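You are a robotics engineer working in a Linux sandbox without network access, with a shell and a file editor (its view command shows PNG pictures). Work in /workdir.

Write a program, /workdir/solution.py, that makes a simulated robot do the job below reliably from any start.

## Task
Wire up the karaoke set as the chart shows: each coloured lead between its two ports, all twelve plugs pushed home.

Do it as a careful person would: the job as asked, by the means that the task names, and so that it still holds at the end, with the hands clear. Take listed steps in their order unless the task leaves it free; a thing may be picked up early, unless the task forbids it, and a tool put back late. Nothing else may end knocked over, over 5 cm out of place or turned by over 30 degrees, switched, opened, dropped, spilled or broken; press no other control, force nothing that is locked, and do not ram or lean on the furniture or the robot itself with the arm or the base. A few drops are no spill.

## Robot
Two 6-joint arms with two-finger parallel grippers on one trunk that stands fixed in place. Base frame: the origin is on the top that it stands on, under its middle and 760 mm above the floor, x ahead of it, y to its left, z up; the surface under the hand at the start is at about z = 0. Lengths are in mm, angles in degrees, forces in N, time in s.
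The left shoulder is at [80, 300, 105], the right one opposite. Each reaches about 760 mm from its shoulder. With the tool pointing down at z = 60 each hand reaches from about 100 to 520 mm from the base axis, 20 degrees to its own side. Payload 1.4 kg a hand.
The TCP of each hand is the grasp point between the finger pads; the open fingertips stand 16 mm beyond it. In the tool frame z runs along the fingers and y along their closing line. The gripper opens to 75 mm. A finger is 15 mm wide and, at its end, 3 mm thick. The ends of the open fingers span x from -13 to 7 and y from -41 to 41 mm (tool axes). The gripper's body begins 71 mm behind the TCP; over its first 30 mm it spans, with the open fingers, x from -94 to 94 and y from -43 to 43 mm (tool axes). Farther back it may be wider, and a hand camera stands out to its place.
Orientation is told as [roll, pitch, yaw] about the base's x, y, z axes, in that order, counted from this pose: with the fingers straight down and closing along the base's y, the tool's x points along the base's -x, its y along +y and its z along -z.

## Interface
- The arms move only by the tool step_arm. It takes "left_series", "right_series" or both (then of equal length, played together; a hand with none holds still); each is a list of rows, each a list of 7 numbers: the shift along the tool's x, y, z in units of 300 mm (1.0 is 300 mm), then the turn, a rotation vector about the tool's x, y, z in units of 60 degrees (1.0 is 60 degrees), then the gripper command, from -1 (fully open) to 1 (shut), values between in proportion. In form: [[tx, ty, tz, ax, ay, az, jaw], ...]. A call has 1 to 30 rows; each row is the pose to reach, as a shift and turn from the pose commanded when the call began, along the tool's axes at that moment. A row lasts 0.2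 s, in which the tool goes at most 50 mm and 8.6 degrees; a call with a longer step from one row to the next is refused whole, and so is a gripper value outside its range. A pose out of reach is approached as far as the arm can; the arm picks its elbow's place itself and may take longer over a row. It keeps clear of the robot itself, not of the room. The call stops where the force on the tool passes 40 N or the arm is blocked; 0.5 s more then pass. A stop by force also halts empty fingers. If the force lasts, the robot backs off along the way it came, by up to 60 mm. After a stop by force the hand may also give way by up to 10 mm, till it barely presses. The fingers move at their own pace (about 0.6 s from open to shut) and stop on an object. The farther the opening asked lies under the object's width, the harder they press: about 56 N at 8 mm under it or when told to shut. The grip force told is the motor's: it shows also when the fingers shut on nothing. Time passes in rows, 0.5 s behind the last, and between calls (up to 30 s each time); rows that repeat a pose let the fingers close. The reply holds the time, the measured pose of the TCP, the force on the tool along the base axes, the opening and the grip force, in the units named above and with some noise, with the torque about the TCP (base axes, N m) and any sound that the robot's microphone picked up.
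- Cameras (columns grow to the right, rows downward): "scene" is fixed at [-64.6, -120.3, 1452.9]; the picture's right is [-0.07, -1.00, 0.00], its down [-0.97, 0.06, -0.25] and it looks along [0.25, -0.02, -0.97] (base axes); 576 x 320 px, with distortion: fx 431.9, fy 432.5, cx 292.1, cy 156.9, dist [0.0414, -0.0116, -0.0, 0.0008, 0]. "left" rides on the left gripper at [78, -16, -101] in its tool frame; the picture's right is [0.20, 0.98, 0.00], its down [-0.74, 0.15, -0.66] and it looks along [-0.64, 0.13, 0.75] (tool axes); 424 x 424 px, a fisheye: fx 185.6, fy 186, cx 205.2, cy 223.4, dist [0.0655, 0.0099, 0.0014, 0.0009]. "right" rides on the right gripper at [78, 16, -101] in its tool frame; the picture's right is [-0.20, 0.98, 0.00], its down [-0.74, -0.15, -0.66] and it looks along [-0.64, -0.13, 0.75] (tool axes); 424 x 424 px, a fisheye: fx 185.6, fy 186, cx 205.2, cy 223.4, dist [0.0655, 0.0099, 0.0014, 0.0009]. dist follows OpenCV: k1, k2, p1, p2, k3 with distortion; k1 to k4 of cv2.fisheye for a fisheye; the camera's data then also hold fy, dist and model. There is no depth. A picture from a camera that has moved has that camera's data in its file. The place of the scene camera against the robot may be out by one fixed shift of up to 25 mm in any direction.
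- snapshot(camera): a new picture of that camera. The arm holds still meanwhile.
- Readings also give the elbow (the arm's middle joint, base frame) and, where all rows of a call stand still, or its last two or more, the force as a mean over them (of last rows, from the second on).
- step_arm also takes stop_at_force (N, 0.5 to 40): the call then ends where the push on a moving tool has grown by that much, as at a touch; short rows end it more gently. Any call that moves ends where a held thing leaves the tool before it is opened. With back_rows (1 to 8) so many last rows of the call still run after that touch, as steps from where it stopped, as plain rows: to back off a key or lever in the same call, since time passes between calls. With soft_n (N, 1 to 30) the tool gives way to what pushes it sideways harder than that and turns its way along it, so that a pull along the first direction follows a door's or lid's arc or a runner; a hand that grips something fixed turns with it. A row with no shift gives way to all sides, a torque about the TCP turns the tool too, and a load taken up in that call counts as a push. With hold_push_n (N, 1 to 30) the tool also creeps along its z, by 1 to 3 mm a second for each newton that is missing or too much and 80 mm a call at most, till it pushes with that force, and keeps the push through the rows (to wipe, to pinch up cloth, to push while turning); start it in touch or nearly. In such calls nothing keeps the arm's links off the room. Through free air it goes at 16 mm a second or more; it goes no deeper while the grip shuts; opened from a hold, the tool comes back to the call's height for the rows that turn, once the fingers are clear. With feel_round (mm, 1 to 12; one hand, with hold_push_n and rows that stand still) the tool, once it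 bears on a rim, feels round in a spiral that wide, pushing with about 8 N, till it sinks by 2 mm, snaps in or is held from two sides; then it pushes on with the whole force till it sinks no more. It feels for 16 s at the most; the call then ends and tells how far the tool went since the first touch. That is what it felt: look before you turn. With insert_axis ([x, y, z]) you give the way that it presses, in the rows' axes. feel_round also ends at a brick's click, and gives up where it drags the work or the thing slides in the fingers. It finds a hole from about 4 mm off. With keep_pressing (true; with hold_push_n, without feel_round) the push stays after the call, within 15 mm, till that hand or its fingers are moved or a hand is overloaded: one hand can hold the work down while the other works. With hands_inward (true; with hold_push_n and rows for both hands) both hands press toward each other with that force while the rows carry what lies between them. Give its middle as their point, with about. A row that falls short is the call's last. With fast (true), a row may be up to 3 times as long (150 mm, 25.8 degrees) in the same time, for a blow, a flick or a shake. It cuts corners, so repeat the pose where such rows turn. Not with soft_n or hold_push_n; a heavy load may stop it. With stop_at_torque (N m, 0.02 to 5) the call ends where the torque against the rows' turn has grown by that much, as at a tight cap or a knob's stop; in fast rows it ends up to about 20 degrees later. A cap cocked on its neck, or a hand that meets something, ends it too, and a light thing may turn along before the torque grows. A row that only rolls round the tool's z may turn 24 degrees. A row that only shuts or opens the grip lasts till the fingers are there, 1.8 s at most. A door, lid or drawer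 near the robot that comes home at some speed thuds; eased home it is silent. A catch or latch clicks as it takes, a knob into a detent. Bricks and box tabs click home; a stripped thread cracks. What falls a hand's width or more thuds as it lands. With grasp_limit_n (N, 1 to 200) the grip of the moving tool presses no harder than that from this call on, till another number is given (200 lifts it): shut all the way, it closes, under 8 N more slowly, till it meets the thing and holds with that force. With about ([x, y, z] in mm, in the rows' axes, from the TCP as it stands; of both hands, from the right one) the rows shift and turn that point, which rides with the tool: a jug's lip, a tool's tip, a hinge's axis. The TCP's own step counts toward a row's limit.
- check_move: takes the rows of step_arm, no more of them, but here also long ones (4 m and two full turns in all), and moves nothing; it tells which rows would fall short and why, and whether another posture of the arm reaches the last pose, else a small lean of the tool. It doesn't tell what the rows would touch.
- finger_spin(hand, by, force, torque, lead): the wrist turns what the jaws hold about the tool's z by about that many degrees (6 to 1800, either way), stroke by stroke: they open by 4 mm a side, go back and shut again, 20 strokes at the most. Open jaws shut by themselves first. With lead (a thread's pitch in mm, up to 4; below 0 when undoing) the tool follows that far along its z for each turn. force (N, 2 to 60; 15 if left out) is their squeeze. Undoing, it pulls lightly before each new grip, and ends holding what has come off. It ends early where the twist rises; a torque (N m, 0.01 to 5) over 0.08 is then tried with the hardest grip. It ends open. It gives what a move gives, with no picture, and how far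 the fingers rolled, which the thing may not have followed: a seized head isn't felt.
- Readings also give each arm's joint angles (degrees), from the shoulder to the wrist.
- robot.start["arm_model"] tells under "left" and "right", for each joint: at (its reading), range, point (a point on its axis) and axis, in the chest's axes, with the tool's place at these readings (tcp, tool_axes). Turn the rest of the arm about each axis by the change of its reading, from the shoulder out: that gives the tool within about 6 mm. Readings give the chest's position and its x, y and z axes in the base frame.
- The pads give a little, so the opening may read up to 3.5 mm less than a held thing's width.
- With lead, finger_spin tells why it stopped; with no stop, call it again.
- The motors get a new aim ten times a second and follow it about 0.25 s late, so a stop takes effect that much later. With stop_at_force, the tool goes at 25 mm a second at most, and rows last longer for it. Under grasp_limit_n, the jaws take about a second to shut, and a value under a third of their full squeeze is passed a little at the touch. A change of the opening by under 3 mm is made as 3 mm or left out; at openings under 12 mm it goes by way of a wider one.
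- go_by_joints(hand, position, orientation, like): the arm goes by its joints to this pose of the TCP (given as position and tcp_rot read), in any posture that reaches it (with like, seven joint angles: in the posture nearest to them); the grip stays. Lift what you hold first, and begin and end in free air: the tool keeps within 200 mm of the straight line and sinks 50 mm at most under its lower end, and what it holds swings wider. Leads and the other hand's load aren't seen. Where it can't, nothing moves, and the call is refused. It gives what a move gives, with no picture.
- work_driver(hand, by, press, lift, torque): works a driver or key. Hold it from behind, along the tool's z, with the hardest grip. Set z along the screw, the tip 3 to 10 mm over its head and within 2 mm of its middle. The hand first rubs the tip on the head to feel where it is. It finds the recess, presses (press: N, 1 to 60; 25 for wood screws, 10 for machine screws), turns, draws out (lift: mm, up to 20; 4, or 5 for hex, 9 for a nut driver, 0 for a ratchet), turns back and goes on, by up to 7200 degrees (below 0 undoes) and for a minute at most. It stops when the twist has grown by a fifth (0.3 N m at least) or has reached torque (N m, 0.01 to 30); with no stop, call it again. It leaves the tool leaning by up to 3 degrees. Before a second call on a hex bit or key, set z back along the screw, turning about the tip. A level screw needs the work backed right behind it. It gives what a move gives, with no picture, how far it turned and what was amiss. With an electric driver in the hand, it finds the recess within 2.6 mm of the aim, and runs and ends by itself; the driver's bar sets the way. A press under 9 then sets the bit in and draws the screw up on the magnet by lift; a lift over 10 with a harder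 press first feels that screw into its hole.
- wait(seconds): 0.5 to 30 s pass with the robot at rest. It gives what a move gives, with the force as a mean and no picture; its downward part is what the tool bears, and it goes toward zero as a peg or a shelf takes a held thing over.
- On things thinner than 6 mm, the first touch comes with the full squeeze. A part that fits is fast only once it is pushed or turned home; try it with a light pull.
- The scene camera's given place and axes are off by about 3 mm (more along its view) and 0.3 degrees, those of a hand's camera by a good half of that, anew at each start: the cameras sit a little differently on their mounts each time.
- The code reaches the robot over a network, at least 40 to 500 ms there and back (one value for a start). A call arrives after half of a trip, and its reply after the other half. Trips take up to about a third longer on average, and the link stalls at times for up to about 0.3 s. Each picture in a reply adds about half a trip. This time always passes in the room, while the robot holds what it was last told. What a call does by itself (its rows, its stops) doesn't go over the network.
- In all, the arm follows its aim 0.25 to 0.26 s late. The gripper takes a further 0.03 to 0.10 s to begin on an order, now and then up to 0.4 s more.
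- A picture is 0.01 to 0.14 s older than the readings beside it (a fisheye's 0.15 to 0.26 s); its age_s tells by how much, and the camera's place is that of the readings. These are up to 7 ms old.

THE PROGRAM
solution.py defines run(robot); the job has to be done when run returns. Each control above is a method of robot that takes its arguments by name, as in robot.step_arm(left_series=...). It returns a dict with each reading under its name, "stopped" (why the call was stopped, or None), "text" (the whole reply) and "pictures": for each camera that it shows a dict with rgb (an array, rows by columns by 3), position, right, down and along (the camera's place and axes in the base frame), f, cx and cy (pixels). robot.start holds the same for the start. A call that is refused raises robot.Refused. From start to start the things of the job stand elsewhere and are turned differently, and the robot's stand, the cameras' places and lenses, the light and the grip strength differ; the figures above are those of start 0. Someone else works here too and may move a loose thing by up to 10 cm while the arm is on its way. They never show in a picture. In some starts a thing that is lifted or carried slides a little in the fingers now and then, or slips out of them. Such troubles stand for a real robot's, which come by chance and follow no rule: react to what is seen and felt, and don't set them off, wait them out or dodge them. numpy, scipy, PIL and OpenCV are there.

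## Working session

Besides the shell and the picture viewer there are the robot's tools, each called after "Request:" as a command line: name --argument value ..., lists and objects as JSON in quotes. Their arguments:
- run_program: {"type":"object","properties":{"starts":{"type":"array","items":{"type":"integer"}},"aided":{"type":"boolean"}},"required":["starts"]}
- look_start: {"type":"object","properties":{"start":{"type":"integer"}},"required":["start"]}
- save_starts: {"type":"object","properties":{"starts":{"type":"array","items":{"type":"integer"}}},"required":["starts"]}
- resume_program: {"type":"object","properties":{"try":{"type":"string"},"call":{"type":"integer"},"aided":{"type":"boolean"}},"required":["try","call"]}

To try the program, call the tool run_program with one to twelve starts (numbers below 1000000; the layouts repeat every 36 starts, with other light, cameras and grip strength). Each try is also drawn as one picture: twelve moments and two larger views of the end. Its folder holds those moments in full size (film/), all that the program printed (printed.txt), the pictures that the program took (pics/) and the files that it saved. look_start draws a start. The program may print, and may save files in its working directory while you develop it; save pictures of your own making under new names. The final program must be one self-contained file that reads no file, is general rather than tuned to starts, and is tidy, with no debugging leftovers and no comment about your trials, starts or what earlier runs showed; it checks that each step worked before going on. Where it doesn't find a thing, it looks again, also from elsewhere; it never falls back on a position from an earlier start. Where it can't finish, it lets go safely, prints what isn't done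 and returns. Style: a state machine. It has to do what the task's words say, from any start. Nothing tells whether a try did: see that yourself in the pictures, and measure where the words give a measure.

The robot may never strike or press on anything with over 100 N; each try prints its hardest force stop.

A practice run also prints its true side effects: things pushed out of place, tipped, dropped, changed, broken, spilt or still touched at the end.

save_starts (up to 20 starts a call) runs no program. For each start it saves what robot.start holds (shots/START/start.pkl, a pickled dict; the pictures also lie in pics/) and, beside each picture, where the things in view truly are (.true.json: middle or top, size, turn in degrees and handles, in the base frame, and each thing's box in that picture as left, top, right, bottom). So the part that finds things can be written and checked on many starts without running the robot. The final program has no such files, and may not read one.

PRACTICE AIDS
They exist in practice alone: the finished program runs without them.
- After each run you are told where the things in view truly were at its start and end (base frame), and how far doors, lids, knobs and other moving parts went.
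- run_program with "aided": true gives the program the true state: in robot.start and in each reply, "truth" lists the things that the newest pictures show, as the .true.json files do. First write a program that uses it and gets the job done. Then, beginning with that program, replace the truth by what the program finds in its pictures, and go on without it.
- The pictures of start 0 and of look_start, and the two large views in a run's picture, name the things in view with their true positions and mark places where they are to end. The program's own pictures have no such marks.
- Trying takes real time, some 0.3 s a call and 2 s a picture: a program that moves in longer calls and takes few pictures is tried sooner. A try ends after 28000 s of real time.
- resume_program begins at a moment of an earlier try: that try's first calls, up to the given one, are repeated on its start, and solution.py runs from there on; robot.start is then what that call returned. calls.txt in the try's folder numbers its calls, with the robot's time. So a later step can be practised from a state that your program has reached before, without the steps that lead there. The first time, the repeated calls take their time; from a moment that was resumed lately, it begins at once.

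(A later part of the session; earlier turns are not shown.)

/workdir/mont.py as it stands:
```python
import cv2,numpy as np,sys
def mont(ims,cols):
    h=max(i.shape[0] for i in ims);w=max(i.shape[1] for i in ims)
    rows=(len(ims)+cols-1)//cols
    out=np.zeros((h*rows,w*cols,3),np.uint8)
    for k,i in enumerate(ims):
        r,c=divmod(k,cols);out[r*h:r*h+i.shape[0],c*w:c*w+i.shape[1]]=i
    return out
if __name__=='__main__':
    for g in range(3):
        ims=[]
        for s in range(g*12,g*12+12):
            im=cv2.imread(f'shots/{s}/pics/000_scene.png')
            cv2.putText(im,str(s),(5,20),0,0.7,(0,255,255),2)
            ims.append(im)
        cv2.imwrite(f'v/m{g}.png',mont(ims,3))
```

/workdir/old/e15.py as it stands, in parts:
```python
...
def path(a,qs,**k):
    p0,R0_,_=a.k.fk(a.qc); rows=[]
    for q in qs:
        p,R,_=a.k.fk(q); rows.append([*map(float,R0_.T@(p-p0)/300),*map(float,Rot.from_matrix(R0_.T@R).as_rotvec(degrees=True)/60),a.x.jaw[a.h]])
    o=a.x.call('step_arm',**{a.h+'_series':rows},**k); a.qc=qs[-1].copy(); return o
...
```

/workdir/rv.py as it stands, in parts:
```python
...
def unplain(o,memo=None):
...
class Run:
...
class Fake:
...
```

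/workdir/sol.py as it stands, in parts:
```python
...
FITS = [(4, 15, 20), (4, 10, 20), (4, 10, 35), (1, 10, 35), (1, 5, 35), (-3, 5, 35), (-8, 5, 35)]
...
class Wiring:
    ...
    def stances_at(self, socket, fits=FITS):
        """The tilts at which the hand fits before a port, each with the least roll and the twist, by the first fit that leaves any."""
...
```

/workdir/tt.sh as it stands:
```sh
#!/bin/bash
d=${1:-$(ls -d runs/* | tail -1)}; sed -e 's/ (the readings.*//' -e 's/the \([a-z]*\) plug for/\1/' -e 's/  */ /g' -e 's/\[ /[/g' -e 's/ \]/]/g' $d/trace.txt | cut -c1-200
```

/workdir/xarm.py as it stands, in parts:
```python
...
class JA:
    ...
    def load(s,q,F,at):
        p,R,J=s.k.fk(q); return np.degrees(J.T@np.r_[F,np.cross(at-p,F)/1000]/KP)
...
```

```bash
cd /workdir && cat src/50_arm.py src/60_room.py
```

```text
# ---------------------------------------------------------------- the arms

DRIVEN_JOINTS = [0, 1, 3, 4, 5, 6]
JOINT_STIFFNESS = np.array([80.0, 80, 80, 10, 10, 10])  # N m per radian
DEAD_BAND = np.array([0.15, 0.33, -0.32, 0.55, 0.27, 0.2])  # degrees that friction lets each joint trail
WIGGLE = [4 * DEAD_BAND * (-1) ** row * (1 - row / 12) for row in range(12)] + [0 * DEAD_BAND] * 3
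USUAL_ERRORS = np.array([0, 0.5, -1.1, 1.6, 0, 0, -1, 0, 0, 0])  # see Chain.corrected
ERROR_SPREAD = np.array([0.3, 0.4, 0.6, 3, 2, 3, 0.3, 2, 2, 2])
FREE_RADIUS = 275.0  # from here outward a hand is clear of its own shoulder
FULL_OPENING = 75.0
MOST_ROWS = 30


class Trouble(Exception):
    """A step did not work out."""


class Chain:
    """An arm's kinematics in the base frame."""

    def __init__(self, model, chest_position, chest_axes):
        def pick(name):
            return np.array(model[name], float)[DRIVEN_JOINTS]

        chest_axes = np.array(chest_axes, float)
        self.rest, self.limits = pick("at"), pick("range")
        self.pivots, self.hinges = pick("point") @ chest_axes + chest_position, unit(pick("axis") @ chest_axes)
        self.position = np.array(model["tcp"]) @ chest_axes + chest_position
        self.axes = Rotation.from_matrix((np.array(model["tool_axes"]) @ chest_axes).T).as_matrix()

    def corrected(self, errors):
        """The chain as it truly is, given how far each joint, the hand's pitch and its place at rest are off."""
        chain = copy.copy(self)
        chain.rest, chain.axes = self.rest - errors[:6], self.axes @ turn([0, errors[6], 0])
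        shift = self.position + errors[7:] - chain.forward(self.rest)[0]
        chain.pivots, chain.position = self.pivots + shift, self.position + shift
        return chain

    def forward(self, joints):
        """The tool's position and axes, and the Jacobian in metres and radians."""
        rotation, shift, hinges, pivots = np.eye(3), np.zeros(3), [], []
        for hinge, pivot, angle in zip(self.hinges, self.pivots, np.radians(joints - self.rest)):
            hinges.append(rotation @ hinge)
            pivots.append(rotation @ pivot + shift)
            rotation = rotation @ cv2.Rodrigues(hinge * angle)[0]
            shift = pivots[-1] - rotation @ pivot
        position = rotation @ self.position + shift
        return position, rotation @ self.axes, np.hstack([np.cross(hinges, position - pivots) / 1000, hinges]).T

    def solve(self, position, axes, joints):
        """The joint angles for a pose that lie nearest to the given ones, or None."""
        for _ in range(30):
            reached, turned, jacobian = self.forward(joints)
            miss = np.concatenate([(position - reached) / 1000, np.radians(turn_of(axes @ turned.T))])
            if np.linalg.norm(miss) < 1e-5:
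                return joints
            step = np.degrees(np.linalg.lstsq(jacobian, miss, rcond=1e-4)[0])
            joints = joints + step * min(1.0, 25 / np.abs(step).max())
        return None

    def give(self, joints, force, point):
        """How far the aim has to lie beyond the joints for the tool to exert a force at a point."""
        position, _, jacobian = self.forward(joints)
        return np.degrees(jacobian.T @ np.concatenate([force, np.cross(point - position, force) / 1000]) / JOINT_STIFFNESS)


class Arm:
    """One arm. Its joints are soft, so it keeps apart where it is and where it has been told to be (its aim)."""

    def __init__(self, robot, side):
        self.robot, self.side, self.jaw, self.snaps = robot, side, -1.0, 0
        self.outward = 1 if side == "left" else -1
        self.grip_middle = 0.0  # how far aside its camera shows a plug that lies midway between the fingers
        self.as_read = Chain(robot.start["arm_model"][side], robot.start["chest position"], robot.start["chest axes"])
        self.chain = self.as_read.corrected(USUAL_ERRORS)
        self._read(robot.start)
        self._start_afresh()

    @property
    def position(self):
        return self.chain.forward(self.joints)[0]

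    @property
    def axes(self):
        return self.chain.forward(self.joints)[1]

    def _start_afresh(self):
        """Notes that the aim is where the arm is, and that the sag under the aim is yet to be measured."""
        self.aim, self.sag, self.sag_aim = self.joints, np.zeros(6), np.zeros(6)

    def _read(self, reply):
        side = self.side
        position = np.array(reply[side + "_position"], float)
        axes = Rotation.from_euler("xyz", reply[side + "_tcp_rot"], degrees=True).as_matrix() @ TOOL_DOWN
        self.joints = self.as_read.solve(position, axes, np.array(reply[side + "_joint angles"])[DRIVEN_JOINTS])
        self.opening = reply[side + "_width"]
        self.snaps += "snap" in str(reply.get("heard"))

    def _series(self, aims):
        position, axes, _ = self.as_read.forward(self.aim)
        return {self.side + "_series": [
            [*map(float, (there - position) @ axes / 300), *map(float, turn_of(axes.T @ turned) / 60), self.jaw]
            for there, turned, _ in map(self.as_read.forward, aims)]}

    def follow(self, aims):
        """Plays joint aims, one a row."""
        for first in range(0, len(aims), MOST_ROWS):
            part = aims[first:first + MOST_ROWS]
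            reply = self.robot.step_arm(**self._series(part))
            self._read(reply)
            self.aim = part[-1]
            if reply["stopped"] or "out of reach" in reply["text"]:
                self._start_afresh()
                raise Trouble(f"the {self.side} arm was stopped: {reply['stopped'] or 'out of reach'}")

    def _line(self, start, end, pace):
        """Joint aims along a straight line of the tool, pace mm apart."""
        (here, axes, _), (there, turned, _) = self.chain.forward(start), self.chain.forward(end)
        swing = turn_of(turned @ axes.T)
        count = max(1, math.ceil(np.linalg.norm(there - here) / pace), math.ceil(np.linalg.norm(swing) / 7.8))
        aims = [start]
        for share in np.arange(1, count + 1) / count:
            aims.append(self._solve(here + share * (there - here), turn(share * swing) @ axes, aims[-1]))
        return aims[1:]

    def _solve(self, position, axes, near):
        joints = self.chain.solve(position, axes, near)
        if joints is None or np.any(joints < self.chain.limits[:, 0] + 1) or np.any(joints > self.chain.limits[:, 1] - 1):
            raise Trouble(f"the {self.side} arm cannot reach {np.round(position)}")
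        return joints

    def _aims(self, poses):
        joints, aims = self.joints, []
        for position, axes in poses:
            joints = self._solve(position, axes, joints)
            aims.append(joints + self.sag)
        return aims

    def _path(self, poses, pace):
        aims = [self.aim]
        for aim in self._aims(poses):
            if np.abs(aim - aims[-1]).max() > 1e-3:
                aims += self._line(aims[-1], aim, pace) + [aim]
        return aims

    def can_follow(self, *poses):
        try:
            self._path(poses, 30)
            return "fall short" not in self.robot.check_move(**self._series(self._aims(poses)))["text"]
        except (Trouble, self.robot.Refused):
            return False

    def can_take(self, *poses):
        """Tells whether poses are in reach with some room to spare, coming by way of the free space round the shoulder."""
        lead_in = []
        for position, axes in ((self.position, self.axes), poses[0]):
            outward = (position - self.chain.pivots[0]) * [1, 1, 0]
            lead_in.append((position + max(FREE_RADIUS - np.linalg.norm(outward), 0) * unit(outward), axes))
        return self.can_follow(*lead_in, *[(position - [10, 0, 0], axes) for position, axes in poses])

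    def move(self, *poses, pace=30, exact=False):
        """Goes through poses in free air. To end exactly, a dying wiggle frees the joints from their friction."""
        aims = self._path(poses, pace)
        self.follow(aims[1:] + [aims[-1] + wiggle for wiggle in (WIGGLE if exact else WIGGLE[-1:])])
        if exact:
            news = min(1.0, 0.5 + np.linalg.norm(self.aim - self.sag_aim) / 20)
            self.sag, self.sag_aim = self.sag + news * (self.aim - self.joints - self.sag), self.aim

    def press(self, poses, force, point, wiggle=False):
        """Makes for nearby poses, one after the other, and exerts a force at a point once it is there."""
        aims = [self.aim]
        for aim in self._aims(poses):
            aims += self._line(aims[-1], aim + self.chain.give(aim - self.sag, force, point), 8 if wiggle else 30)
        self.follow(aims[1:] + [aims[-1] + offset for offset in (WIGGLE if wiggle else WIGGLE[-2:])])

    def grip(self, opening):
        self.jaw = float(np.clip(1 - 2 * opening / FULL_OPENING, -1, 1))
        self.follow([self.aim])

    def look(self):
        picture = self.robot.snapshot(camera=self.side)["pictures"][self.side]
        view = View(picture, *self.as_read.forward(self.joints)[:2], self.opening)
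        view.shift(self.position, self.axes)
        view.arm, view.joints = self, self.joints
        return view


def calibrate(arms, sightings):
    """Corrects the arms' chains from (view, box) pairs: a box stands level and in one place, however it is seen.

    Returns the boxes by name."""
    firsts = {box.name: box.pose[[0, 1, 5]] for _, box in sightings}
    weights = [np.linalg.inv(np.linalg.cholesky(2 * box.covariance + np.diag([0.8] * 3 + [0.3, 0.5, 0.3]) ** 2))
               for _, box in sightings]
    usual, spread = np.tile(USUAL_ERRORS, len(arms)), np.tile(ERROR_SPREAD, len(arms))

    def places(x):
        return dict(zip(firsts, x[len(usual):].reshape(-1, 3)))

    def misfit(x):
        for arm, errors in zip(arms, np.split(x[:len(usual)], len(arms))):
            arm.chain = arm.as_read.corrected(errors)
        misses = []
        for (view, box), weight in zip(sightings, weights):
            position, axes, _ = view.arm.chain.forward(view.joints)
            back, (*place, yaw) = view.tool_axes @ axes.T, places(x)[box.name]
            origin = view.tool_position + back @ ([*place, PORT_HEIGHT] - position)
            angles = Rotation.from_matrix(back @ turn([0, 0, yaw])).as_euler("xyz", degrees=True)
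            misses.append(weight @ (box.pose - [*origin, *angles]))
        return np.concatenate(misses)

    fit, _, _ = robust_fit(misfit, lambda x: (x[:len(usual)] - usual) / spread, np.concatenate([usual, *firsts.values()]))
    return {name: Box(name, place, place[2]) for name, place in places(fit).items()}


# ---------------------------------------------------------------- keeping clear

TRAVEL_HEIGHTS = (65, 100, 135, 175, 215)
TRAVEL_MARGIN = 12.0
CORD_MARGIN, PLUG_SPACING = 24.0, 38.0  # how far from a cord, and from the next plug, a plug is easy to take
LANE = 300.0  # an x at which a hand can pass between the robot's trunk and the boxes


def cuboid(low, high):
    """Points on the faces of a cuboid."""
    grid = np.array(list(product(*[np.linspace(a, b, math.ceil((b - a) / 14) + 1) for a, b in zip(low, high)])))
    return grid[np.any((grid == low) | (grid == high), axis=1)]


FINGER = np.unique(np.vstack([between(part, 3) for part in FINGER_PARTS]), axis=0)
HAND_BODY = np.vstack([cuboid((-94, -43, -100), (2, 43, -56)), cuboid((-74, -35, -135), (-14, 35, -100)),
                       cuboid((-138, -35, -270), (-10, 35, -130))])
CAMERA_BODY = cuboid((-17, -17, -17), (17, 17, 17)) @ turn([0, -40, 0]).T + [78, 0, -101]


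def hand_shape(arm, opening, held=None):
    """Points on a hand and on the plug that it holds, in the tool's frame."""
    finger = FINGER + [0, opening / 2, 0]
    parts = [finger, finger * [1, -1, 1], HAND_BODY, CAMERA_BODY - [0, 16 * arm.outward, 0]]
    if held:
        parts.append(np.linspace(held.middle, held.tip, 6) @ HAND_FRAME)
    return np.vstack(parts)


class Block:
    """An upright cuboid that the hands keep clear of."""

    def __init__(self, middle, yaw, size):
        self.middle, self.axes, self.half = middle, turn([0, 0, yaw]), np.array(size) / 2

    @classmethod
    def of_box(cls, box):
        panel = box.panel
        middle = box.pose[:3] * [1, 1, 0] + heading(box.yaw) * panel.depth / 2
        return cls(middle, box.yaw, [panel.depth, 2 * panel.half_width, 2 * (PORT_HEIGHT + panel.top)])

    @classmethod
    def of_plug(cls, plug):
        middle = plug.middle - plug.axis * BOOT_LENGTH / 2
        return cls(middle, plug.yaw, [BODY_LENGTH + BOOT_LENGTH, 2 * plug.radius, 2 * plug.radius])

    def distance(self, points):
        outside = np.abs((points - self.middle) @ self.axes) - self.half
        return np.min(np.linalg.norm(np.maximum(outside, 0), axis=1) + np.minimum(outside.max(axis=1), 0))


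TABLE = Block(np.zeros(3), 0, [3000, 3000, 10])  # with the cords that lie on it


def clearance(shape, poses, blocks):
    """How near a shape comes to any block in any of the poses."""
    return min([block.distance(position + shape @ axes.T) for position, axes in poses for block in blocks
                if np.linalg.norm(block.middle - position) < np.linalg.norm(block.half) + 200], default=100.0)


def routes(start, goal):
    """Ways between two poses, the shortest first: up, across and down, by way of the lane or not."""
    def turning_point(pose, height, by_lane):
        position, axes = pose
        ahead = unit(np.cross(axes[:, 1], UP))
        back = (position[0] - LANE) * ahead[0] if by_lane else 0
        return position - back * ahead + max(height - position[2], 0) * UP, axes

    def length(route):
        return np.linalg.norm(np.diff([position for position, _ in route], axis=0), axis=1).sum()

    ways = [[start, turning_point(start, height, first), turning_point(goal, height, second), goal]
            for height, first, second in product(TRAVEL_HEIGHTS, (False, True), (False, True))]
    return [way for _, way in sorted({round(length(way), 3): way for way in ways}.items())]


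def route_margin(shape, route, blocks):
    """By how much a route keeps clearer of the blocks than it has to. Near its ends it may come as close as they are."""
    ends = [(pose[0], clearance(shape, [pose], blocks)) for pose in (route[0], route[-1])]
    margin = math.inf
    for (here, axes), (there, turned) in zip(route, route[1:]):
        swing = turn_of(turned @ axes.T)
        for share in np.linspace(0, 1, 2 + int(np.linalg.norm(there - here) / 15 + np.linalg.norm(swing) / 6)):
            position = here + share * (there - here)
            needed = min([TRAVEL_MARGIN] + [room - 2 + 0.03 * np.linalg.norm(position - end) for end, room in ends])
            margin = min(margin, clearance(shape, [(position, turn(share * swing) @ axes)], blocks) - needed)
            if margin < -TRAVEL_MARGIN:
                return margin
    return margin


def grasp_pose(plug, tilt, behind):
    """The tool's pose with the fingertips level with the plug's underside, so far behind the middle of its body."""
    axes = tool_axes(tilt, plug.yaw)
    pad = axes @ [-2, 0, 11] * [1, 1, 0]
    lowest = np.min(FINGER[FINGER[:, 1] == 0] @ axes[2])
    return plug.middle - behind * heading(plug.yaw) - pad - (plug.radius + lowest) * UP, axes


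def raised(pose, height):
    """A pose shifted upward, or the way that is upward to the hand if that is rolled."""
    position, axes = pose
    return position + height * unit(UP - axes[2, 1] * axes[:, 1]), axes


def rolled(pose, plug, roll):
    """A pose turned about a plug's axis."""
    swing = turn(roll * plug.axis)
    return plug.middle + swing @ (pose[0] - plug.middle), swing @ pose[1]


def cord_line(plug, length):
    """Where a plug and the first stretch of its cord lie, seen from above."""
    return [plug.middle[:2], (plug.middle - length * heading(plug.yaw))[:2]]


def intrusion(other, plug, target, margin=CORD_MARGIN):
    """How far the cord would come within a margin round another plug if plug were taken to target; 0 if not at all."""
    def distance(corners):
        hull = cv2.convexHull(np.float32(corners))
        return min(-cv2.pointPolygonTest(hull, tuple(map(float, point)), True) for point in cord_line(other, 25))

    present = cord_line(plug, 120)
    return max(min(margin, distance(present) - 4) - distance(present + cord_line(target, 90)), 0)


def clutter(view, plug, along, across):
    """The share of the table round a plug that other leads cover or that a picture does not show."""
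    grid = np.array(list(product(np.arange(*along, 2.0), np.arange(-across, across + 1, 2.0), [2.0])))
    pixels = view.project(plug.middle * [1, 1, 0] + grid @ turn([0, 0, plug.yaw]).T)[None]
    colours = view.sample(view.colour, pixels)
    return np.mean((view.sample(view.hidden, pixels) > 0) + (colours > 0) * np.where(colours == plug.label, 0.3, 1))
```

```bash
cd /workdir && cat src/00_head.py src/10_geometry.py src/20_view.py src/40_plugs.py
```

```text
"""Wires up the karaoke set."""
import copy
import math
from functools import cache
from itertools import islice, product

import cv2
import numpy as np
from scipy.spatial.transform import Rotation

# ---------------------------------------------------------------- geometry

UP = np.array([0.0, 0.0, 1.0])
TOOL_DOWN = np.diag([-1.0, 1.0, -1.0])


def unit(vector):
    return vector / np.linalg.norm(vector, axis=-1, keepdims=True)


def turn(degrees):
    """The rotation matrix of a rotation vector."""
    return Rotation.from_rotvec(np.array(degrees, float), degrees=True).as_matrix()


def turn_of(matrix):
    """The rotation vector of a rotation matrix."""
    return Rotation.from_matrix(matrix).as_rotvec(degrees=True)


def tool_axes(tilt, yaw):
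    """Axes of a tool that faces along yaw, its fingers swung forward by tilt."""
    return turn([0, 0, yaw]) @ turn([0, -tilt, 0]) @ TOOL_DOWN


def heading(yaw):
    return np.array([math.cos(math.radians(yaw)), math.sin(math.radians(yaw)), 0.0])


def yaw_of(vector):
    return math.degrees(math.atan2(vector[1], vector[0]))


def between(corners, count=5):
    """The corners of a convex body together with points on all lines between them."""
    corners = np.array(corners, float)
    share = np.linspace(0, 1, count)[:, None, None, None]
    return (corners[:, None] * share + corners[None] * (1 - share)).reshape(-1, 3)


def disc(radius):
    return cv2.getStructuringElement(cv2.MORPH_ELLIPSE, (2 * radius + 1, 2 * radius + 1))


def peak_offset(before, top, after):
    """Where a parabola through three samples peaks, counted from the middle one."""
    return (before - after) / min(2 * (before - 2 * top + after), -1e-9)


def robust_fit(misfit, prior, start):
    """Minimises |misfit(x)|^2 + |prior(x)|^2, discounting outliers among the misfits.

    Returns x, its covariance and the misfits that remain."""
    x = np.array(start, float)
    steps = 1e-3 * np.eye(len(x))
    for scale in (12, 6, 3, 2, 2, 2):
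        def stacked(at):
            return np.concatenate([misfit(at), prior(at)])

        rest, values = misfit(x), stacked(x)
        weight = np.ones(len(values))
        weight[:len(rest)] = 1 / (1 + (rest / scale) ** 2)
        slope = np.array([stacked(x + step) - values for step in steps]).T / 1e-3
        covariance = np.linalg.inv(slope.T @ (weight[:, None] * slope))
        x -= covariance @ slope.T @ (weight * values)
    return x, covariance, misfit(x)


# ---------------------------------------------------------------- pictures

TABLE_TONE = np.array([140.0, 143.0, 128.0])
HUES = {"red": 3, "orange": 24, "yellow": 46, "green": 127, "blue": 220, "purple": 275}
LEAST_SATURATION = {"red": 0.45, "orange": 0.5, "yellow": 0.5, "green": 0.28, "blue": 0.38, "purple": 0.22}
COLOURS = list(HUES)
FINGER_PARTS = [
    [(5, 0, 17.5), (5, 3, 17.5), (-7, 0, 16), (-7, 3, 16), (4, 0, -7), (4, 9, -7), (-24, 0, -7), (-24, 4, -7)],
    [(4, 0, -7), (4, 9, -7), (-24, 0, -7), (-24, 4, -7), (5, 3, -52), (5, 25, -52), (-45, 0, -34),
     (-45, 8, -34), (5, 26, -68), (-60, 0, -45)],
]


class View:
    """A hand camera's picture, placed where the arm's readings say that it was taken."""

    def __init__(self, picture, position, axes, opening):
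        self.tool_position, self.tool_axes = position, axes
        self.eye = np.array(picture["position"], float)
        left, _, right = np.linalg.svd(np.array([picture[name] for name in ("right", "down", "along")], float).T)
        self.axes = left @ right
        self.focal = np.array([picture["f"], picture["fy"]])
        self.centre = np.array([picture["cx"], picture["cy"]])
        self.lens = np.poly1d([*picture["dist"][::-1], 1.0])
        rgb = np.asarray(picture["rgb"], np.float32)
        pixels = np.dstack(np.meshgrid(np.arange(rgb.shape[1]), np.arange(rgb.shape[0])))
        self.hidden = self._gripper_mask(pixels, opening)
        self.rgb = self._balanced(rgb, pixels)
        self.grey = self.rgb.mean(axis=2)
        self.colour = self._colour_labels()

    def shift(self, position, axes):
        """Places the picture anew, given a better pose of the tool."""
        swing = axes @ self.tool_axes.T
        self.eye, self.axes = position + swing @ (self.eye - self.tool_position), swing @ self.axes
        self.tool_position, self.tool_axes = position, axes

    def project(self, points):
        seen = (np.asarray(points, float) - self.eye) @ self.axes
        aside = np.hypot(seen[..., 0], seen[..., 1]) + 1e-9
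        angle = np.arctan2(aside, seen[..., 2])
        return seen[..., :2] * (angle * self.lens(angle ** 2) / aside)[..., None] * self.focal + self.centre

    def ray(self, pixels):
        flat = (np.asarray(pixels, float) - self.centre) / self.focal
        radius = np.hypot(flat[..., 0], flat[..., 1]) + 1e-9
        angles = np.linspace(0, 1.8, 2000)
        angle = np.interp(radius, angles * self.lens(angles ** 2), angles)
        seen = np.concatenate([flat * (np.sin(angle) / radius)[..., None], np.cos(angle)[..., None]], axis=-1)
        return seen @ self.axes.T

    @staticmethod
    def sample(image, pixels):
        smooth = image.dtype == np.float32
        return cv2.remap(image, pixels.astype(np.float32), None, cv2.INTER_CUBIC if smooth else cv2.INTER_NEAREST,
                         borderMode=cv2.BORDER_REPLICATE)

    def cover(self, mask, corners):
        """Paints the outline of a convex body into mask."""
        outline = cv2.convexHull(np.int32(np.round(self.project(between(corners)) * 8)))
        cv2.fillConvexPoly(mask, outline, 1, cv2.LINE_8, 3)

    def _gripper_mask(self, pixels, opening):
        """Marks the pixels that show the hand itself or lie outside the lens's circle."""
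        mask = np.uint8(np.linalg.norm(pixels - self.centre, axis=2) > 1.21 * self.focal[0])
        mask[[0, -1]] = mask[:, [0, -1]] = 1
        half = max(38, opening / 2 + 20)
        parts = [(np.array(part) + [0, opening / 2, 0]) * [1, side, 1] for part in FINGER_PARTS for side in (1, -1)]
        parts.append(list(product((2, -94), (half, -half), (-65, -85))))
        parts.append(list(product((-14, -74), (32, -32), (-80, -220))))
        for part in parts:
            self.cover(mask, self.tool_position + np.array(part) @ self.tool_axes.T)
        return cv2.dilate(mask, disc(2))

    def _balanced(self, rgb, pixels):
        """Takes out the camera's brightness and colour cast, going by the table top."""
        thinned = np.s_[::4, ::4]
        table = (self.ray(pixels[thinned])[..., 2] < -0.6) & (self.hidden[thinned] == 0)
        tones = rgb[thinned][table]
        tones = tones[tones.sum(axis=1) > 0.6 * np.percentile(tones.sum(axis=1), 70)]
        return rgb * np.float32(TABLE_TONE / np.maximum(np.median(tones, axis=0), 1))

    def _colour_labels(self):
        """Per pixel, 1 + the index of the lead colour that it shows, or 0."""
        hue, saturation, value = cv2.split(cv2.cvtColor(cv2.GaussianBlur(self.rgb, (0, 0), 0.6), cv2.COLOR_RGB2HSV))
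        off = np.abs((hue[..., None] - np.float32(list(HUES.values())) + 180) % 360 - 180)
        nearest = off.argmin(axis=2)
        needed = np.array([LEAST_SATURATION[colour] for colour in COLOURS])[nearest]
        vivid = (saturation > needed) & (saturation * value > 18) & (off.min(axis=2) < 30)
        return np.uint8(np.where(vivid, nearest + 1, 0))


# ---------------------------------------------------------------- the plugs

BODY_LENGTH, BOOT_LENGTH = 32.0, 10.0
SMALL_PLUGS = ("purple", "red")
EDGE_BIAS = -0.3  # pixels by which a plug's outline shows beyond its true one
DROOP = 0.8  # degrees by which a plug's tip sinks once it hangs in the fingers
HAND_FRAME = tool_axes(45, 0)


class Plug:
    """A plug. The pose is the middle of its coloured body, then its pitch and yaw."""

    def __init__(self, colour, pose):
        self.colour, self.label = colour, COLOURS.index(colour) + 1
        self.radius, self.pin = (6.0, 14.0) if colour in SMALL_PLUGS else (7.5, 30.0)
        self.pose = np.array(pose, float)
        self.covariance = np.diag([20.0, 20, 1.5, 1.5, 10]) ** 2
        self.seen_from = None

    @staticmethod
    def direction(pose):
        return heading(pose[4]) * math.cos(math.radians(pose[3])) + UP * math.sin(math.radians(pose[3]))

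    @property
    def middle(self):
        return self.pose[:3]

    @property
    def yaw(self):
        return self.pose[4]

    @property
    def dip(self):
        """How far the plug surely points downward, as it does where its cord lies on another."""
        return max(-self.pose[3] - 1, 0)

    @property
    def axis(self):
        return self.direction(self.pose)

    @property
    def tip(self):
        return self.middle + self.axis * (BODY_LENGTH / 2 + self.pin)

    def sample(self, view, image, along, across):
        """What an image holds on a grid that lies through the plug's axis and faces the camera."""
        axis = self.axis
        aside = unit(np.cross(axis, self.middle - view.eye))
        grid = self.middle + np.array(along)[:, None, None] * axis + np.array(across)[:, None] * aside
        return view.sample(image, view.project(grid))

    def likeness(self, view):
        """How well the body matches the picture, from 0 to 1."""
        def share(along, across):
            return np.mean(self.sample(view, view.colour, along, across) == self.label)

        body = share([-13, -6, 0, 6, 13], self.radius * np.array([-0.6, 0, 0.6]))
        beside = share([-10, -3, 3, 10], [-self.radius - 3, self.radius + 3])
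        return body * (1 - 0.7 * beside) * (1 - 0.5 * share([-23, 23], [-3, 3]))

    def forwardness(self, view):
        """Above 0 if the black boot and the coloured cord are at the rear, below 0 if the pin is."""
        vivid = self._vividness(view)

        def rearness(way):
            cord = self.sample(view, vivid, way * np.arange(29, 40, 2), np.arange(-4, 5)).max(axis=1).mean()
            boot = self.sample(view, view.grey, way * np.arange(20, 25), [-1, 0, 1]).mean()
            return cord - boot / TABLE_TONE.mean()

        return rearness(-1) - rearness(1)

    def track(self, view, reach, least_share=0.42):
        """Corrects the pose by the body's outline, looking up to reach pixels off. Tells whether enough of it shows."""
        stiffness = np.linalg.cholesky(np.linalg.inv(self.covariance + self._drift(view))).T
        pose = self.pose
        for radius in (reach, 3, 2):
            along, offsets, tangents = self._outline(view, pose)
            if len(along) < 10:
                return False

            def outline(at):
                return at[:3] + along[:, None] * self.direction(at) + offsets

            pixels = view.project(outline(pose))
            normals = unit((view.project(outline(pose) + 0.1 * tangents) - pixels)[:, ::-1] * [1, -1])
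            normals *= np.sign(np.sum(normals * (view.project(outline(pose) + 0.1 * offsets) - pixels), axis=1))[:, None]
            shifts = self._edges(view, pixels, normals, radius)
            found = ~np.isnan(shifts)
            if found.sum() < max(8, 0.4 * len(found)):
                return False

            def misfit(at):
                return (np.sum((view.project(outline(at)) - pixels) * normals, axis=1) + at[5] - shifts)[found] / 0.3

            def prior(at):
                return np.append(stiffness @ (at[:5] - self.pose), (at[5] - EDGE_BIAS) / 0.2)

            fit, spread, rest = robust_fit(misfit, prior, np.append(pose, 0))
            pose = fit[:5]
        if np.sum(np.abs(rest) < 2.5) < least_share * len(found):
            return False
        self.pose, self.covariance, self.seen_from = pose, spread[:5, :5], view.eye
        return True

    def colour_end(self, view, starts, way, steps):
        """How far along a way from some points the plug's colour fades most steeply, and how steeply."""
        pixels = view.project(np.array(starts)[:, None] + steps[:, None] * way)
        vivid = view.sample(self._vividness(view), pixels).mean(axis=0)
        fading = -np.gradient(vivid, steps)
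        peaks = [at for at in range(1, len(steps) - 1)
                 if fading[at - 1] < fading[at] >= fading[at + 1] and vivid[:max(at - 4, 1)].min() > 0.1]
        if not peaks:
            return 0.0, 0.0
        best = max(peaks, key=lambda at: fading[at])
        return steps[best] + (steps[1] - steps[0]) * peak_offset(*fading[best - 1:best + 2]), fading[best]

    def _drift(self, view):
        """How much less certain the pose has become since the last picture."""
        moved = 0 if self.seen_from is None else np.linalg.norm(view.eye - self.seen_from)
        return np.diag([0.3 + 0.015 * moved] * 3 + [0.2 + 0.005 * moved] * 2) ** 2

    def _vividness(self, view):
        """How much of the plug's colour each pixel has: 0 where it is grey, about 1 on the plug."""
        colours = self.sample(view, view.rgb, np.arange(-15, 16, 3), np.arange(-8, 9)).reshape(-1, 3)
        labels = self.sample(view, view.colour, np.arange(-15, 16, 3), np.arange(-8, 9)).ravel()
        colour = np.average(colours, axis=0, weights=(labels == self.label) + 1e-6)
        tint = colour - colour.mean()
        return view.rgb @ np.float32(tint / (tint @ tint + 1e-3))

    def _rim(self, view, pose, points):
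        """Takes points as (along the axis, angle from the camera's side, whether on a straight edge).

        Gives how far along the axis they lie, how far off it, and which way the outline runs there."""
        axis = self.direction(pose)
        aside = unit(np.cross(axis, view.eye - pose[:3]))
        along, angle, straight = (np.array(column)[:, None] for column in zip(*points))
        offsets = self.radius * (np.cos(angle) * np.cross(aside, axis) + np.sin(angle) * aside)
        return along[:, 0], offsets, np.where(straight, axis, np.cross(axis, unit(offsets)))

    def _outline(self, view, pose):
        """The part of the body's silhouette that is in sight, as _rim gives it."""
        axis, sight = self.direction(pose), view.eye - pose[:3]
        height = np.linalg.norm(np.cross(axis, sight))
        limb = math.acos(min(1.0, self.radius / height))
        points = []
        for end in (-BODY_LENGTH / 2, BODY_LENGTH / 2):
            faces_eye = (sight @ axis - end) * end > 0
            points += [(end, angle, False) for angle in np.radians(np.arange(-172.5, 180, 15))
                       if (abs(angle) > limb) == faces_eye]
        count = int(10 * height / np.linalg.norm(sight))
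        points += [(at, angle, True) for at in np.linspace(-16, 16, count + 2)[1:-1] for angle in (-limb, limb)]
        along, offsets, tangents = self._rim(view, pose, points)
        places = pose[:3] + along[:, None] * axis + offsets
        boot = pose[:3] - (BODY_LENGTH / 2 + np.linspace(0, BOOT_LENGTH, 6))[:, None] * axis - view.eye
        keep = (view.sample(view.hidden, view.project(places)[None])[0] == 0) & (
            np.linalg.norm(np.cross(unit(places - view.eye)[:, None], boot), axis=2).min(axis=1) > 4.5)
        return along[keep], offsets[keep], tangents[keep]

    def _edges(self, view, pixels, normals, radius):
        """How far along each normal the plug's colour ends, or nan."""
        shifts = np.full(len(pixels), np.nan)
        steps = np.arange(-radius - 2, radius + 2.1, 0.25)
        places = pixels[:, None] + steps[:, None] * normals[:, None]
        inside = view.sample(view.colour, places) == self.label
        change = np.gradient(view.sample(view.rgb, places), axis=1)
        sharpness = np.linalg.norm(change - 0.7 * change.mean(axis=2, keepdims=True), axis=2)
        for index, (flags, profile) in enumerate(zip(inside, sharpness)):
            ends = [at for at in range(7, len(steps) - 8) if flags[at - 5:at + 1].all() and not flags[at + 1:at + 6].any()]
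            if ends:
                end = min(ends, key=lambda at: abs(steps[at]))
                best = end - 6 + int(np.argmax(profile[end - 6:end + 7]))
                if abs(best - end) < 6:
                    shifts[index] = steps[best] + 0.25 * peak_offset(*profile[best - 1:best + 2])
        return shifts


class HeldPlug(Plug):
    """A plug between the fingers, posed as if the tool stood at the origin with the axes HAND_FRAME.

    The camera sees its rear face and, just above that, the top of its front end."""

    def __init__(self, plug, position, axes, aside):
        swing = HAND_FRAME @ axes.T
        x, _, z = swing @ (plug.middle - position)
        pitch = math.degrees(math.asin((swing @ heading(plug.yaw))[2])) - plug.dip - DROOP
        super().__init__(plug.colour, [x, aside, z, pitch, 0])
        self.sightings = 0

    @property
    def rear(self):
        return self.middle - self.axis * BODY_LENGTH / 2

    def in_room(self, point, position, axes):
        return position + axes @ HAND_FRAME.T @ point

    def tool_pose(self, tip, way, roll):
        """The tool's pose that puts the plug's tip at a place and its axis along a level way, rolled about that."""
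        axes = turn(roll * way) @ turn([0, 0, yaw_of(way)]) @ turn([0, self.pose[3], 0]) @ turn([0, 0, -self.yaw]) @ HAND_FRAME
        return tip - self.in_room(self.tip, 0, axes), axes

    def track(self, view, reach, least_share=0.42):
        """Finds the rear face, up to reach mm off, and the pitch from how high the front end shows above it."""
        view = copy.copy(view)
        view.shift(np.zeros(3), HAND_FRAME)
        before, self.covariance, self.seen_from = self.pose, np.diag([0.0, 3, 3, 0, 0]) ** 2, None
        shifts = np.array(list(product([0], *[np.arange(-reach, reach + 0.1, 0.5)] * 2)))
        vivid, ring = self._vividness(view), self._outline(view, before)[1]
        labels = view.sample(view.colour, view.project(self.rear + np.array([0.6 * ring, 0.8 * ring])))
        if np.mean((labels > 0) & (labels != self.label)) > 0.3:
            return False
        inner, outer = (view.sample(vivid, view.project(self.rear + shifts[:, None] + ring * (1 + margin / self.radius)))
                        for margin in (-0.7, 0.7))
        self.pose = before + [*shifts[np.clip(inner - outer, 0, 0.3).sum(axis=1).argmax()], 0, 0]
        if not super().track(view, 2, least_share):
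            self.pose = before
            return False
        rear = self.rear
        sight = rear + self.radius * UP - view.eye
        starts = [rear + [BODY_LENGTH, aside, self.radius] for aside in (-1.5, 0, 1.5)]
        rise, sharpness = self.colour_end(view, starts, UP, np.arange(BODY_LENGTH * sight[2] / sight[0] + 2, 5, 0.25))
        if sharpness > 0.2:
            self.sightings += 1
            pitch = math.degrees((rise + EDGE_BIAS) / BODY_LENGTH)
            self.pose[3] += (pitch - self.pose[3]) / min(self.sightings + 2, 4)
            self.pose[:3] = rear + self.axis * BODY_LENGTH / 2
        return True

    def _drift(self, view):
        return 1e-4 * np.eye(5)

    def _outline(self, view, pose):
        return self._rim(view, pose, [(-BODY_LENGTH / 2, angle, False) for angle in np.radians(np.arange(-142.5, 150, 15))])

    def _edges(self, view, pixels, normals, radius):
        """Where along each normal the tint fades most steeply, or nan."""
        steps = np.arange(-radius - 0.5, radius + 0.6, 0.25)
        vivid = view.sample(self._vividness(view), pixels[:, None] + steps[:, None] * normals[:, None])
        shifts = np.full(len(pixels), np.nan)
        for index, fading in enumerate(-4 * np.gradient(vivid, axis=1)):
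            best = int(np.argmax(fading))
            if 0 < best < len(steps) - 1 and fading[best] > 0.08:
                shifts[index] = steps[best] + 0.25 * peak_offset(*fading[best - 1:best + 2])
        return shifts


def find_plugs(view, colours=COLOURS):
    """The plugs that lie on the table in a picture."""
    plugs = []
    for colour in colours:
        model = Plug(colour, np.zeros(5))
        mask = np.uint8((view.colour == model.label) & (view.hidden == 0))
        inset = cv2.distanceTransform(cv2.morphologyEx(mask, cv2.MORPH_CLOSE, disc(1)), cv2.DIST_L2, 5)
        rows, columns = np.nonzero(inset > 1.5)
        rays = view.ray(np.column_stack([columns, rows]))
        ranges = (model.radius - view.eye[2]) / np.minimum(rays[:, 2], -1e-3)
        thick = (ranges < 400) & ((inset[rows, columns] - 0.3) * ranges / view.focal[0] > 0.6 * model.radius)
        cores = np.zeros_like(mask)
        cores[rows[thick], columns[thick]] = 1
        count, pieces = cv2.connectedComponents(cv2.dilate(cores, disc(1)))
        for piece in range(1, count):
            chosen = thick & (pieces[rows, columns] == piece)
            middle = view.eye + np.mean(rays[chosen] * ranges[chosen, None], axis=0)
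            trials = [Plug(colour, [*(middle + shift * heading(yaw)), 0, yaw])
                      for yaw in range(-80, 91, 10) for shift in (0, -4, 4, -8, 8)]
            plug = max(trials, key=lambda trial: trial.likeness(view))
            if plug.likeness(view) < 0.5 or not plug.track(view, 4, least_share=0.68) or plug.likeness(view) < 0.65:
                continue
            if plug.sample(view, view.hidden, [-30, 0, 30], [0]).any():
                continue
            if plug.forwardness(view) < 0:
                plug.pose[3:] = -plug.pose[3], plug.yaw - math.copysign(180, plug.yaw)
            if all(np.linalg.norm(plug.middle - other.middle) > 12 for other in plugs):
                plugs.append(plug)
    return plugs
```

```bash
cd /workdir && cat t52.py; cat dev.py; cat rv.py; cat ts.sh
```

```text
from rv import *
R=Run('046_start89'); j=R.state(74)
def setb(n,x,y,yaw): j.boxes[n].pose=np.array([x,y,30,0,0,yaw],float)
setb('MIXER',357.7,149.6,.5); setb('RIGHT',454,-238.6,-5.2); setb('MICS',361,382,-4.4); setb('MUSIC',538,46,-9)
first=Block.of_box(j.boxes['MUSIC']); j.first_seen['MUSIC']=first
for a in j.arms: a.robot=Fake()
so=[s for s in j.sockets if s.box.name=='MUSIC']
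for side in (1,0):
  j.arm_for=lambda s,p=None:j.arms[side]
  print(j.arms[side].side)
  for pose in [(538,46,-9),(576,11,14.7),(572,8,13),(568,4,11),(575,4,15),(570,-4,15),(580,8,17),(565,-10,15)]:
    setb('MUSIC',*pose)
    out=[]
    for s in so:
        for f in [AMPLE_FIT]+FITS:
            st=j.stances_at(s,[f])
            if st: out.append((f,st)); break
        else: out.append(None)
    print(pose,np.array(j.strayed(j.boxes['MUSIC'])),out[0],'|',out[1] and out[1][0])


# ---- dev harness
import pickle, time, functools, traceback
np.set_printoptions(precision=1,suppress=True,linewidth=200)
LOG=[]; CALLS=[0]; TR=open('trace.txt','w')
def tr(*a): print('%4d'%CALLS[0],*a,file=TR,flush=True)
class Rec:
    def __init__(s,robot): s.r=robot; s.start=dict(robot.start); s.Refused=robot.Refused; s.keep('start',{},robot.start)
    def keep(s,n,k,o): LOG.append((n,k,{a:({c:{x:y for x,y in p.items() if x!='rgb'} for c,p in b.items()} if a=='pictures' else b) for a,b in o.items()}))
    def __getattr__(s,n):
        def f(**k):
            try: o=getattr(s.r,n)(**k)
            except s.Refused as e: tr('REFUSED',n,e); raise
            CALLS[0]+=1; s.keep(n,k,o)
            if o.get('stopped') or o.get('heard') or 'out of reach' in o['text']: tr('   !',o.get('stopped'),o.get('heard'),[l[:160] for l in o['text'].split('\n') if 'reach' in l])
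            return o
        return f
def wrap(cls,name,before=None,after=None):
    f=getattr(cls,name)
    @functools.wraps(f)
    def g(s,*a,**k):
        if before: before(s,*a,**k)
        try: o=f(s,*a,**k)
        except Trouble as e:
            if before: tr('   TROUBLE',e)
            raise
        if after: after(s,o,*a,**k)
        return o
    setattr(cls,name,g)
def snap_state(s):
    d={k:v for k,v in vars(s).items() if k not in('robot','survey','views','sightings')}; rs=[a.robot for a in s.arms]
    for a in s.arms: a.robot=None
    STATES.append((CALLS[0],pickle.loads(pickle.dumps(plain(d)))))
    for a,r in zip(s.arms,rs): a.robot=r
def plain(o,memo=None):
    memo={} if memo is None else memo
    if isinstance(o,(Arm,Chain,Box,Plug,Socket,Block)):
        if id(o) not in memo:
            memo[id(o)]=d={'__cls':type(o).__name__}; d.update({k:plain(v,memo) for k,v in vars(o).items() if k!='panel'})
        return memo[id(o)]
    if isinstance(o,dict): return {k:plain(v,memo) for k,v in o.items()}
    if isinstance(o,(list,tuple)): return [plain(v,memo) for v in o]
    return o
def unplain(o,memo=None):
    memo={} if memo is None else memo
    if isinstance(o,dict) and '__cls' in o:
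        if id(o) not in memo:
            memo[id(o)]=x=object.__new__(globals()[o['__cls']]); vars(x).update({k:unplain(v,memo) for k,v in o.items() if k!='__cls'})
            if isinstance(x,Box): x.panel=PANELS[x.name]
        return memo[id(o)]
    if isinstance(o,dict): return {k:unplain(v,memo) for k,v in o.items()}
    if isinstance(o,list): return [unplain(v,memo) for v in o]
    return o
STATES=[]
def boxes(s): return ' '.join('%s(%.0f,%.0f,%.1f)'%(n,*b.pose[[0,1,5]]) for n,b in sorted(s.boxes.items(),key=lambda k:-k[1].pose[1]))
def loose(s): return ' '.join('%s(%.0f,%.0f,%.0f)'%(p.colour[:2],*p.pose[[0,1,4]]) for p in sorted(s.loose,key=lambda p:-p.pose[1]))
def entering(name):
    def f(s):
        snap_state(s); STATES[-1]+=(name,)
        if name!='choose': tr(name.upper(),s.socket,s.arm and s.arm.side,*(('tilt',s.tilt,s.roll,s.swing,s.behind,s.plug.pose,'spot',s.spot and s.spot.pose[:2]) if name=='pick' else ()))
    return f
for name in 'survey peer take_stock choose search make_room locate verify pick lay_down carry enter regrip push back_off recover finish'.split():
    wrap(Wiring,name,entering(name),(lambda s,o:tr(boxes(s),'\n    ',loose(s))) if name in('take_stock','finish','make_room','search') else None)
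def force(s): return np.array([o for n,_,o in LOG if 'left_position' in o][-1][s.arm.side+'_wrist_force'])
def on_sight(s,_):
    w=s.socket.way; e=s.socket.port-s.tip(); tr('     gap %.1f side %.1f up %.1f'%(e@w,e@np.cross(UP,w),e[2]),getattr(s,'_F',''),'box',s.socket.box.pose[[0,1,2,5]],'' if s._tb else 'NOBOX','held',s.held.pose[1:],'' if OKS['h'] else 'NOHELD','f',force(s).round()); s._F=''
OKS={}
wrap(Wiring,'sight',None,on_sight)
wrap(Wiring,'track_box',None,lambda s,o,*a,**k:(setattr(s,'_tb',o),s.held and STATES and STATES[-1][2] in('push','back_off','recover') and tr('       seen %.1f miss %.1f'%(s.depth(),np.linalg.norm(s.miss())),s.socket.box.pose[[0,1,5]],o)))
wrap(HeldPlug,'track',None,lambda s,o,*a:OKS.update(h=o))
def on_press(a,o,poses,f,p,wiggle=False):
    s=JOB[0]
    if s.held: w=s.socket.way; e=s.socket.port-s.tip(); tr('     %s%.1f > %.1f side %.1f up %.1f'%('P' if wiggle else 'T',np.linalg.norm(f),e@w,e@np.cross(UP,w),e[2]),'f',force(s).round())
    else: tr('     press %.1f'%np.linalg.norm(f),a.position,a.position-poses[0][0],'box',s.socket.box.pose[[0,1,5]],'f',force(s).round())
wrap(Arm,'press',None,on_press); JOB=[None]
wrap(Wiring,'take_hold',None,lambda s,o,p:tr('     hold',s.held.pose,s.arm.opening,'f',force(s).round()))
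wrap(Plug,'colour_end',None,lambda s,o,v,st,way,steps:OKS.update(e=(s.middle+o[0]*way,o[1])))
wrap(Socket,'measure',lambda s,v:OKS.update(e=(s.port-99*s.way,0)),lambda s,o,v:tr('     measure',s.label,o,s.gap and round(s.gap,1),'seen %.1f sharp %.2f'%((s.port-OKS['e'][0])@s.way,OKS['e'][1]),s.home,s.box.pose[[0,1,5]]))
wrap(Wiring,'note_box',lambda s,b,*a,**k:setattr(s,'_bp',b.pose),lambda s,o,b,v,least_shift=0:(not o or np.linalg.norm(b.pose-s._bp)>5) and tr('     note',b.name,o,s._bp[[0,1,2,5]],b.pose))
def run(robot):
    r=Rec(robot); t=time.time()
    try:
        if RESUME:
            job=object.__new__(Wiring); call,d,name=[x for x in pickle.load(open(RESUME[0],'rb')) if x[0]==RESUME[1]][0]
            vars(job).update(unplain(d)); job.robot=r; CALLS[0]=call
            for a in job.arms: a.robot=r; a._read(robot.start) if a.side+'_position' in robot.start else None
            job.survey=getattr(job,name)
        else: job=Wiring(r)
        JOB[0]=job; job.run()
    except Exception: tr(traceback.format_exc()); raise
    finally:
        tr('real time %.0f'%(time.time()-t)); pickle.dump(LOG,open('log.pkl','wb')); pickle.dump(STATES,open('states.pkl','wb'))
RESUME=None
import pickle,json,glob,os,numpy as np,cv2
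from sol import *
from mont import mont
np.set_printoptions(precision=1,suppress=True,linewidth=200)
def unplain(o,memo=None):
    memo={} if memo is None else memo
    if isinstance(o,dict) and '__cls' in o:
        if id(o) not in memo:
            memo[id(o)]=x=object.__new__(globals()[o['__cls']]); vars(x).update({k:unplain(v,memo) for k,v in o.items() if k!='__cls'})
            if isinstance(x,Box): x.panel=PANELS[x.name]
        return memo[id(o)]
    if isinstance(o,dict): return {k:unplain(v,memo) for k,v in o.items()}
    if isinstance(o,list): return [unplain(v,memo) for v in o]
    return o
class Run:
    def __init__(s,name):
        s.d=glob.glob(f'runs/{name}*')[0]; s.L=pickle.load(open(s.d+'/log.pkl','rb')); s.S=pickle.load(open(s.d+'/states.pkl','rb'))
        s.snaps=[i for i,x in enumerate(s.L) if x[0]=='snapshot']
        s.files=sorted((int(os.path.basename(f).split('_')[0]),f) for f in glob.glob(s.d+'/pics/*.png') if not os.path.basename(f).startswith('000'))
        assert len(s.files)==len(s.snaps),(len(s.files),len(s.snaps))
    def state(s,call,after=False):
        c,d,n=[x for x in s.S if x[0]>=call][0] if after else [x for x in s.S if x[0]<=call][-1]
        j=object.__new__(Wiring); vars(j).update(unplain(d)); return j
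    def view(s,call,job=None):
        k=max(i for i,c in enumerate(s.snaps) if c<=call); call=s.snaps[k]; job=job or s.state(max(call,[x[0] for x in s.S if x[2]=='choose'][0]))
        side=s.L[call][1]['camera']; p=dict(s.L[call][2]['pictures'][side]); p['rgb']=cv2.imread(s.files[k][1])[...,::-1]
        arm=[a for a in job.arms if a.side==side][0]; arm._read([o for n,_,o in s.L[:call] if 'left_position' in o][-1])
        class R:
            def snapshot(_,camera): return {'pictures':{camera:p}}
        arm.robot=R(); v=arm.look(); v.call=call; return v
def canvas(v,S=3): return cv2.resize(np.uint8(255*np.clip(v.rgb[...,::-1]/230,0,1)**.8),None,fx=S,fy=S,interpolation=cv2.INTER_CUBIC)
def poly(im,uv,S,col=(0,0,255),closed=False): cv2.polylines(im,[np.int32(((np.asarray(uv)+.5)*S-.5)*16)],closed,col,1,cv2.LINE_AA,4)
def dots(im,uv,S,col=(0,0,255)):
    for p in np.asarray(uv): cv2.circle(im,tuple(np.int32(((p+.5)*S-.5)*16)),20,col,-1,cv2.LINE_AA,4)
def crop(im,v,pt,S,h):
    c=np.int32(v.project(pt)*S); im=cv2.copyMakeBorder(im,h,h,h,h,0); c=np.clip(c,0,im.shape[0]-2*h-1); o=im[c[1]:c[1]+2*h,c[0]:c[0]+2*h][::-1,::-1].copy()
    cv2.putText(o,str(v.call),(4,16),0,.55,(0,255,255),1); return o
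class Fake:
    class Refused(Exception): pass
    n=0
    def check_move(s,**k): s.n+=1; return {'text':'ok'}
#!/bin/bash
./tt.sh $1 | grep -vE "gap|CARRY|ENTER|T[0-9]|None snap|seen .* miss|P[23]\.|hold|PUSH|VERIFY|press|LOCATE|LAY_DOWN|measure.* True [0-9.]* seen -?[01]\..* True" | awk '/^ [a-z][a-z]\(/{if(n++)next} {print}' | cut -c1-190
```

```bash
cd /workdir && cat > t57.py <<'E'
from rv import *
import sys
for d in sorted(glob.glob('runs/04[78]*')):
    R=Run(os.path.basename(d)+'' ) if 0 else None
    S=pickle.load(open(d+'/states.pkl','rb'))
    c,st,n=[x for x in S if x[2] in('choose','finish')][0]
    j=object.__new__(Wiring); vars(j).update(unplain(st))
    for a in j.arms: a.robot=Fake()
    out=[]
    for s in j.sockets:
        if s.box.name=='MIXER': s.gap=0
    for s in j.sockets:
        if s.box.name=='MIXER': continue
        for k,f in enumerate(FITS):
            x=j.stances_at(s,[f])
            if x: 
                if k or x[0][1]: out.append('%s%s:fit%d %s'%(s.box.name,s.label,k,x[0]))
                break
        else: out.append('%s%s:NONE'%(s.box.name,s.label))
    print(d[5:],out,flush=True)
E
python t57.py
```

```text
047_start11 ['MUSICL:fit6 (39, 35, 5)']
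047_start12 []
047_start13 []
047_start14 ['MUSICL:fit4 (39, 30, 5)']
047_start19 ['MUSICL:NONE', 'MUSICR:NONE']
047_start2 []
047_start4 ['MUSICL:fit4 (39, 35, 5)']
047_start5 ['MICSB:fit0 (46, -5, 15)', 'MUSICL:fit0 (46, 5, 15)']
047_start6 []
047_start8 ['MUSICL:fit3 (39, 35, 10)']
047_start9 ['MUSICL:NONE', 'MUSICR:fit0 (46, 10, 15)']
048_start15 ['MUSICR:fit0 (46, -5, 15)']
048_start21 ['MICSB:fit0 (46, -5, 15)']
048_start23 ['MUSICL:NONE', 'MUSICR:fit0 (42, 5, 15)']
048_start24 ['MUSICL:fit3 (39, 30, 10)']
048_start27 ['MUSICL:fit0 (46, 15, 15)']
048_start28 ['MICSA:fit0 (46, 10, 15)', 'MICSB:fit0 (46, -5, 15)']
048_start31 []
048_start32 ['MUSICL:fit0 (46, 5, 15)']
048_start33 []
048_start34 ['MUSICL:fit5 (39, 20, 5)']
048_start35 []
```

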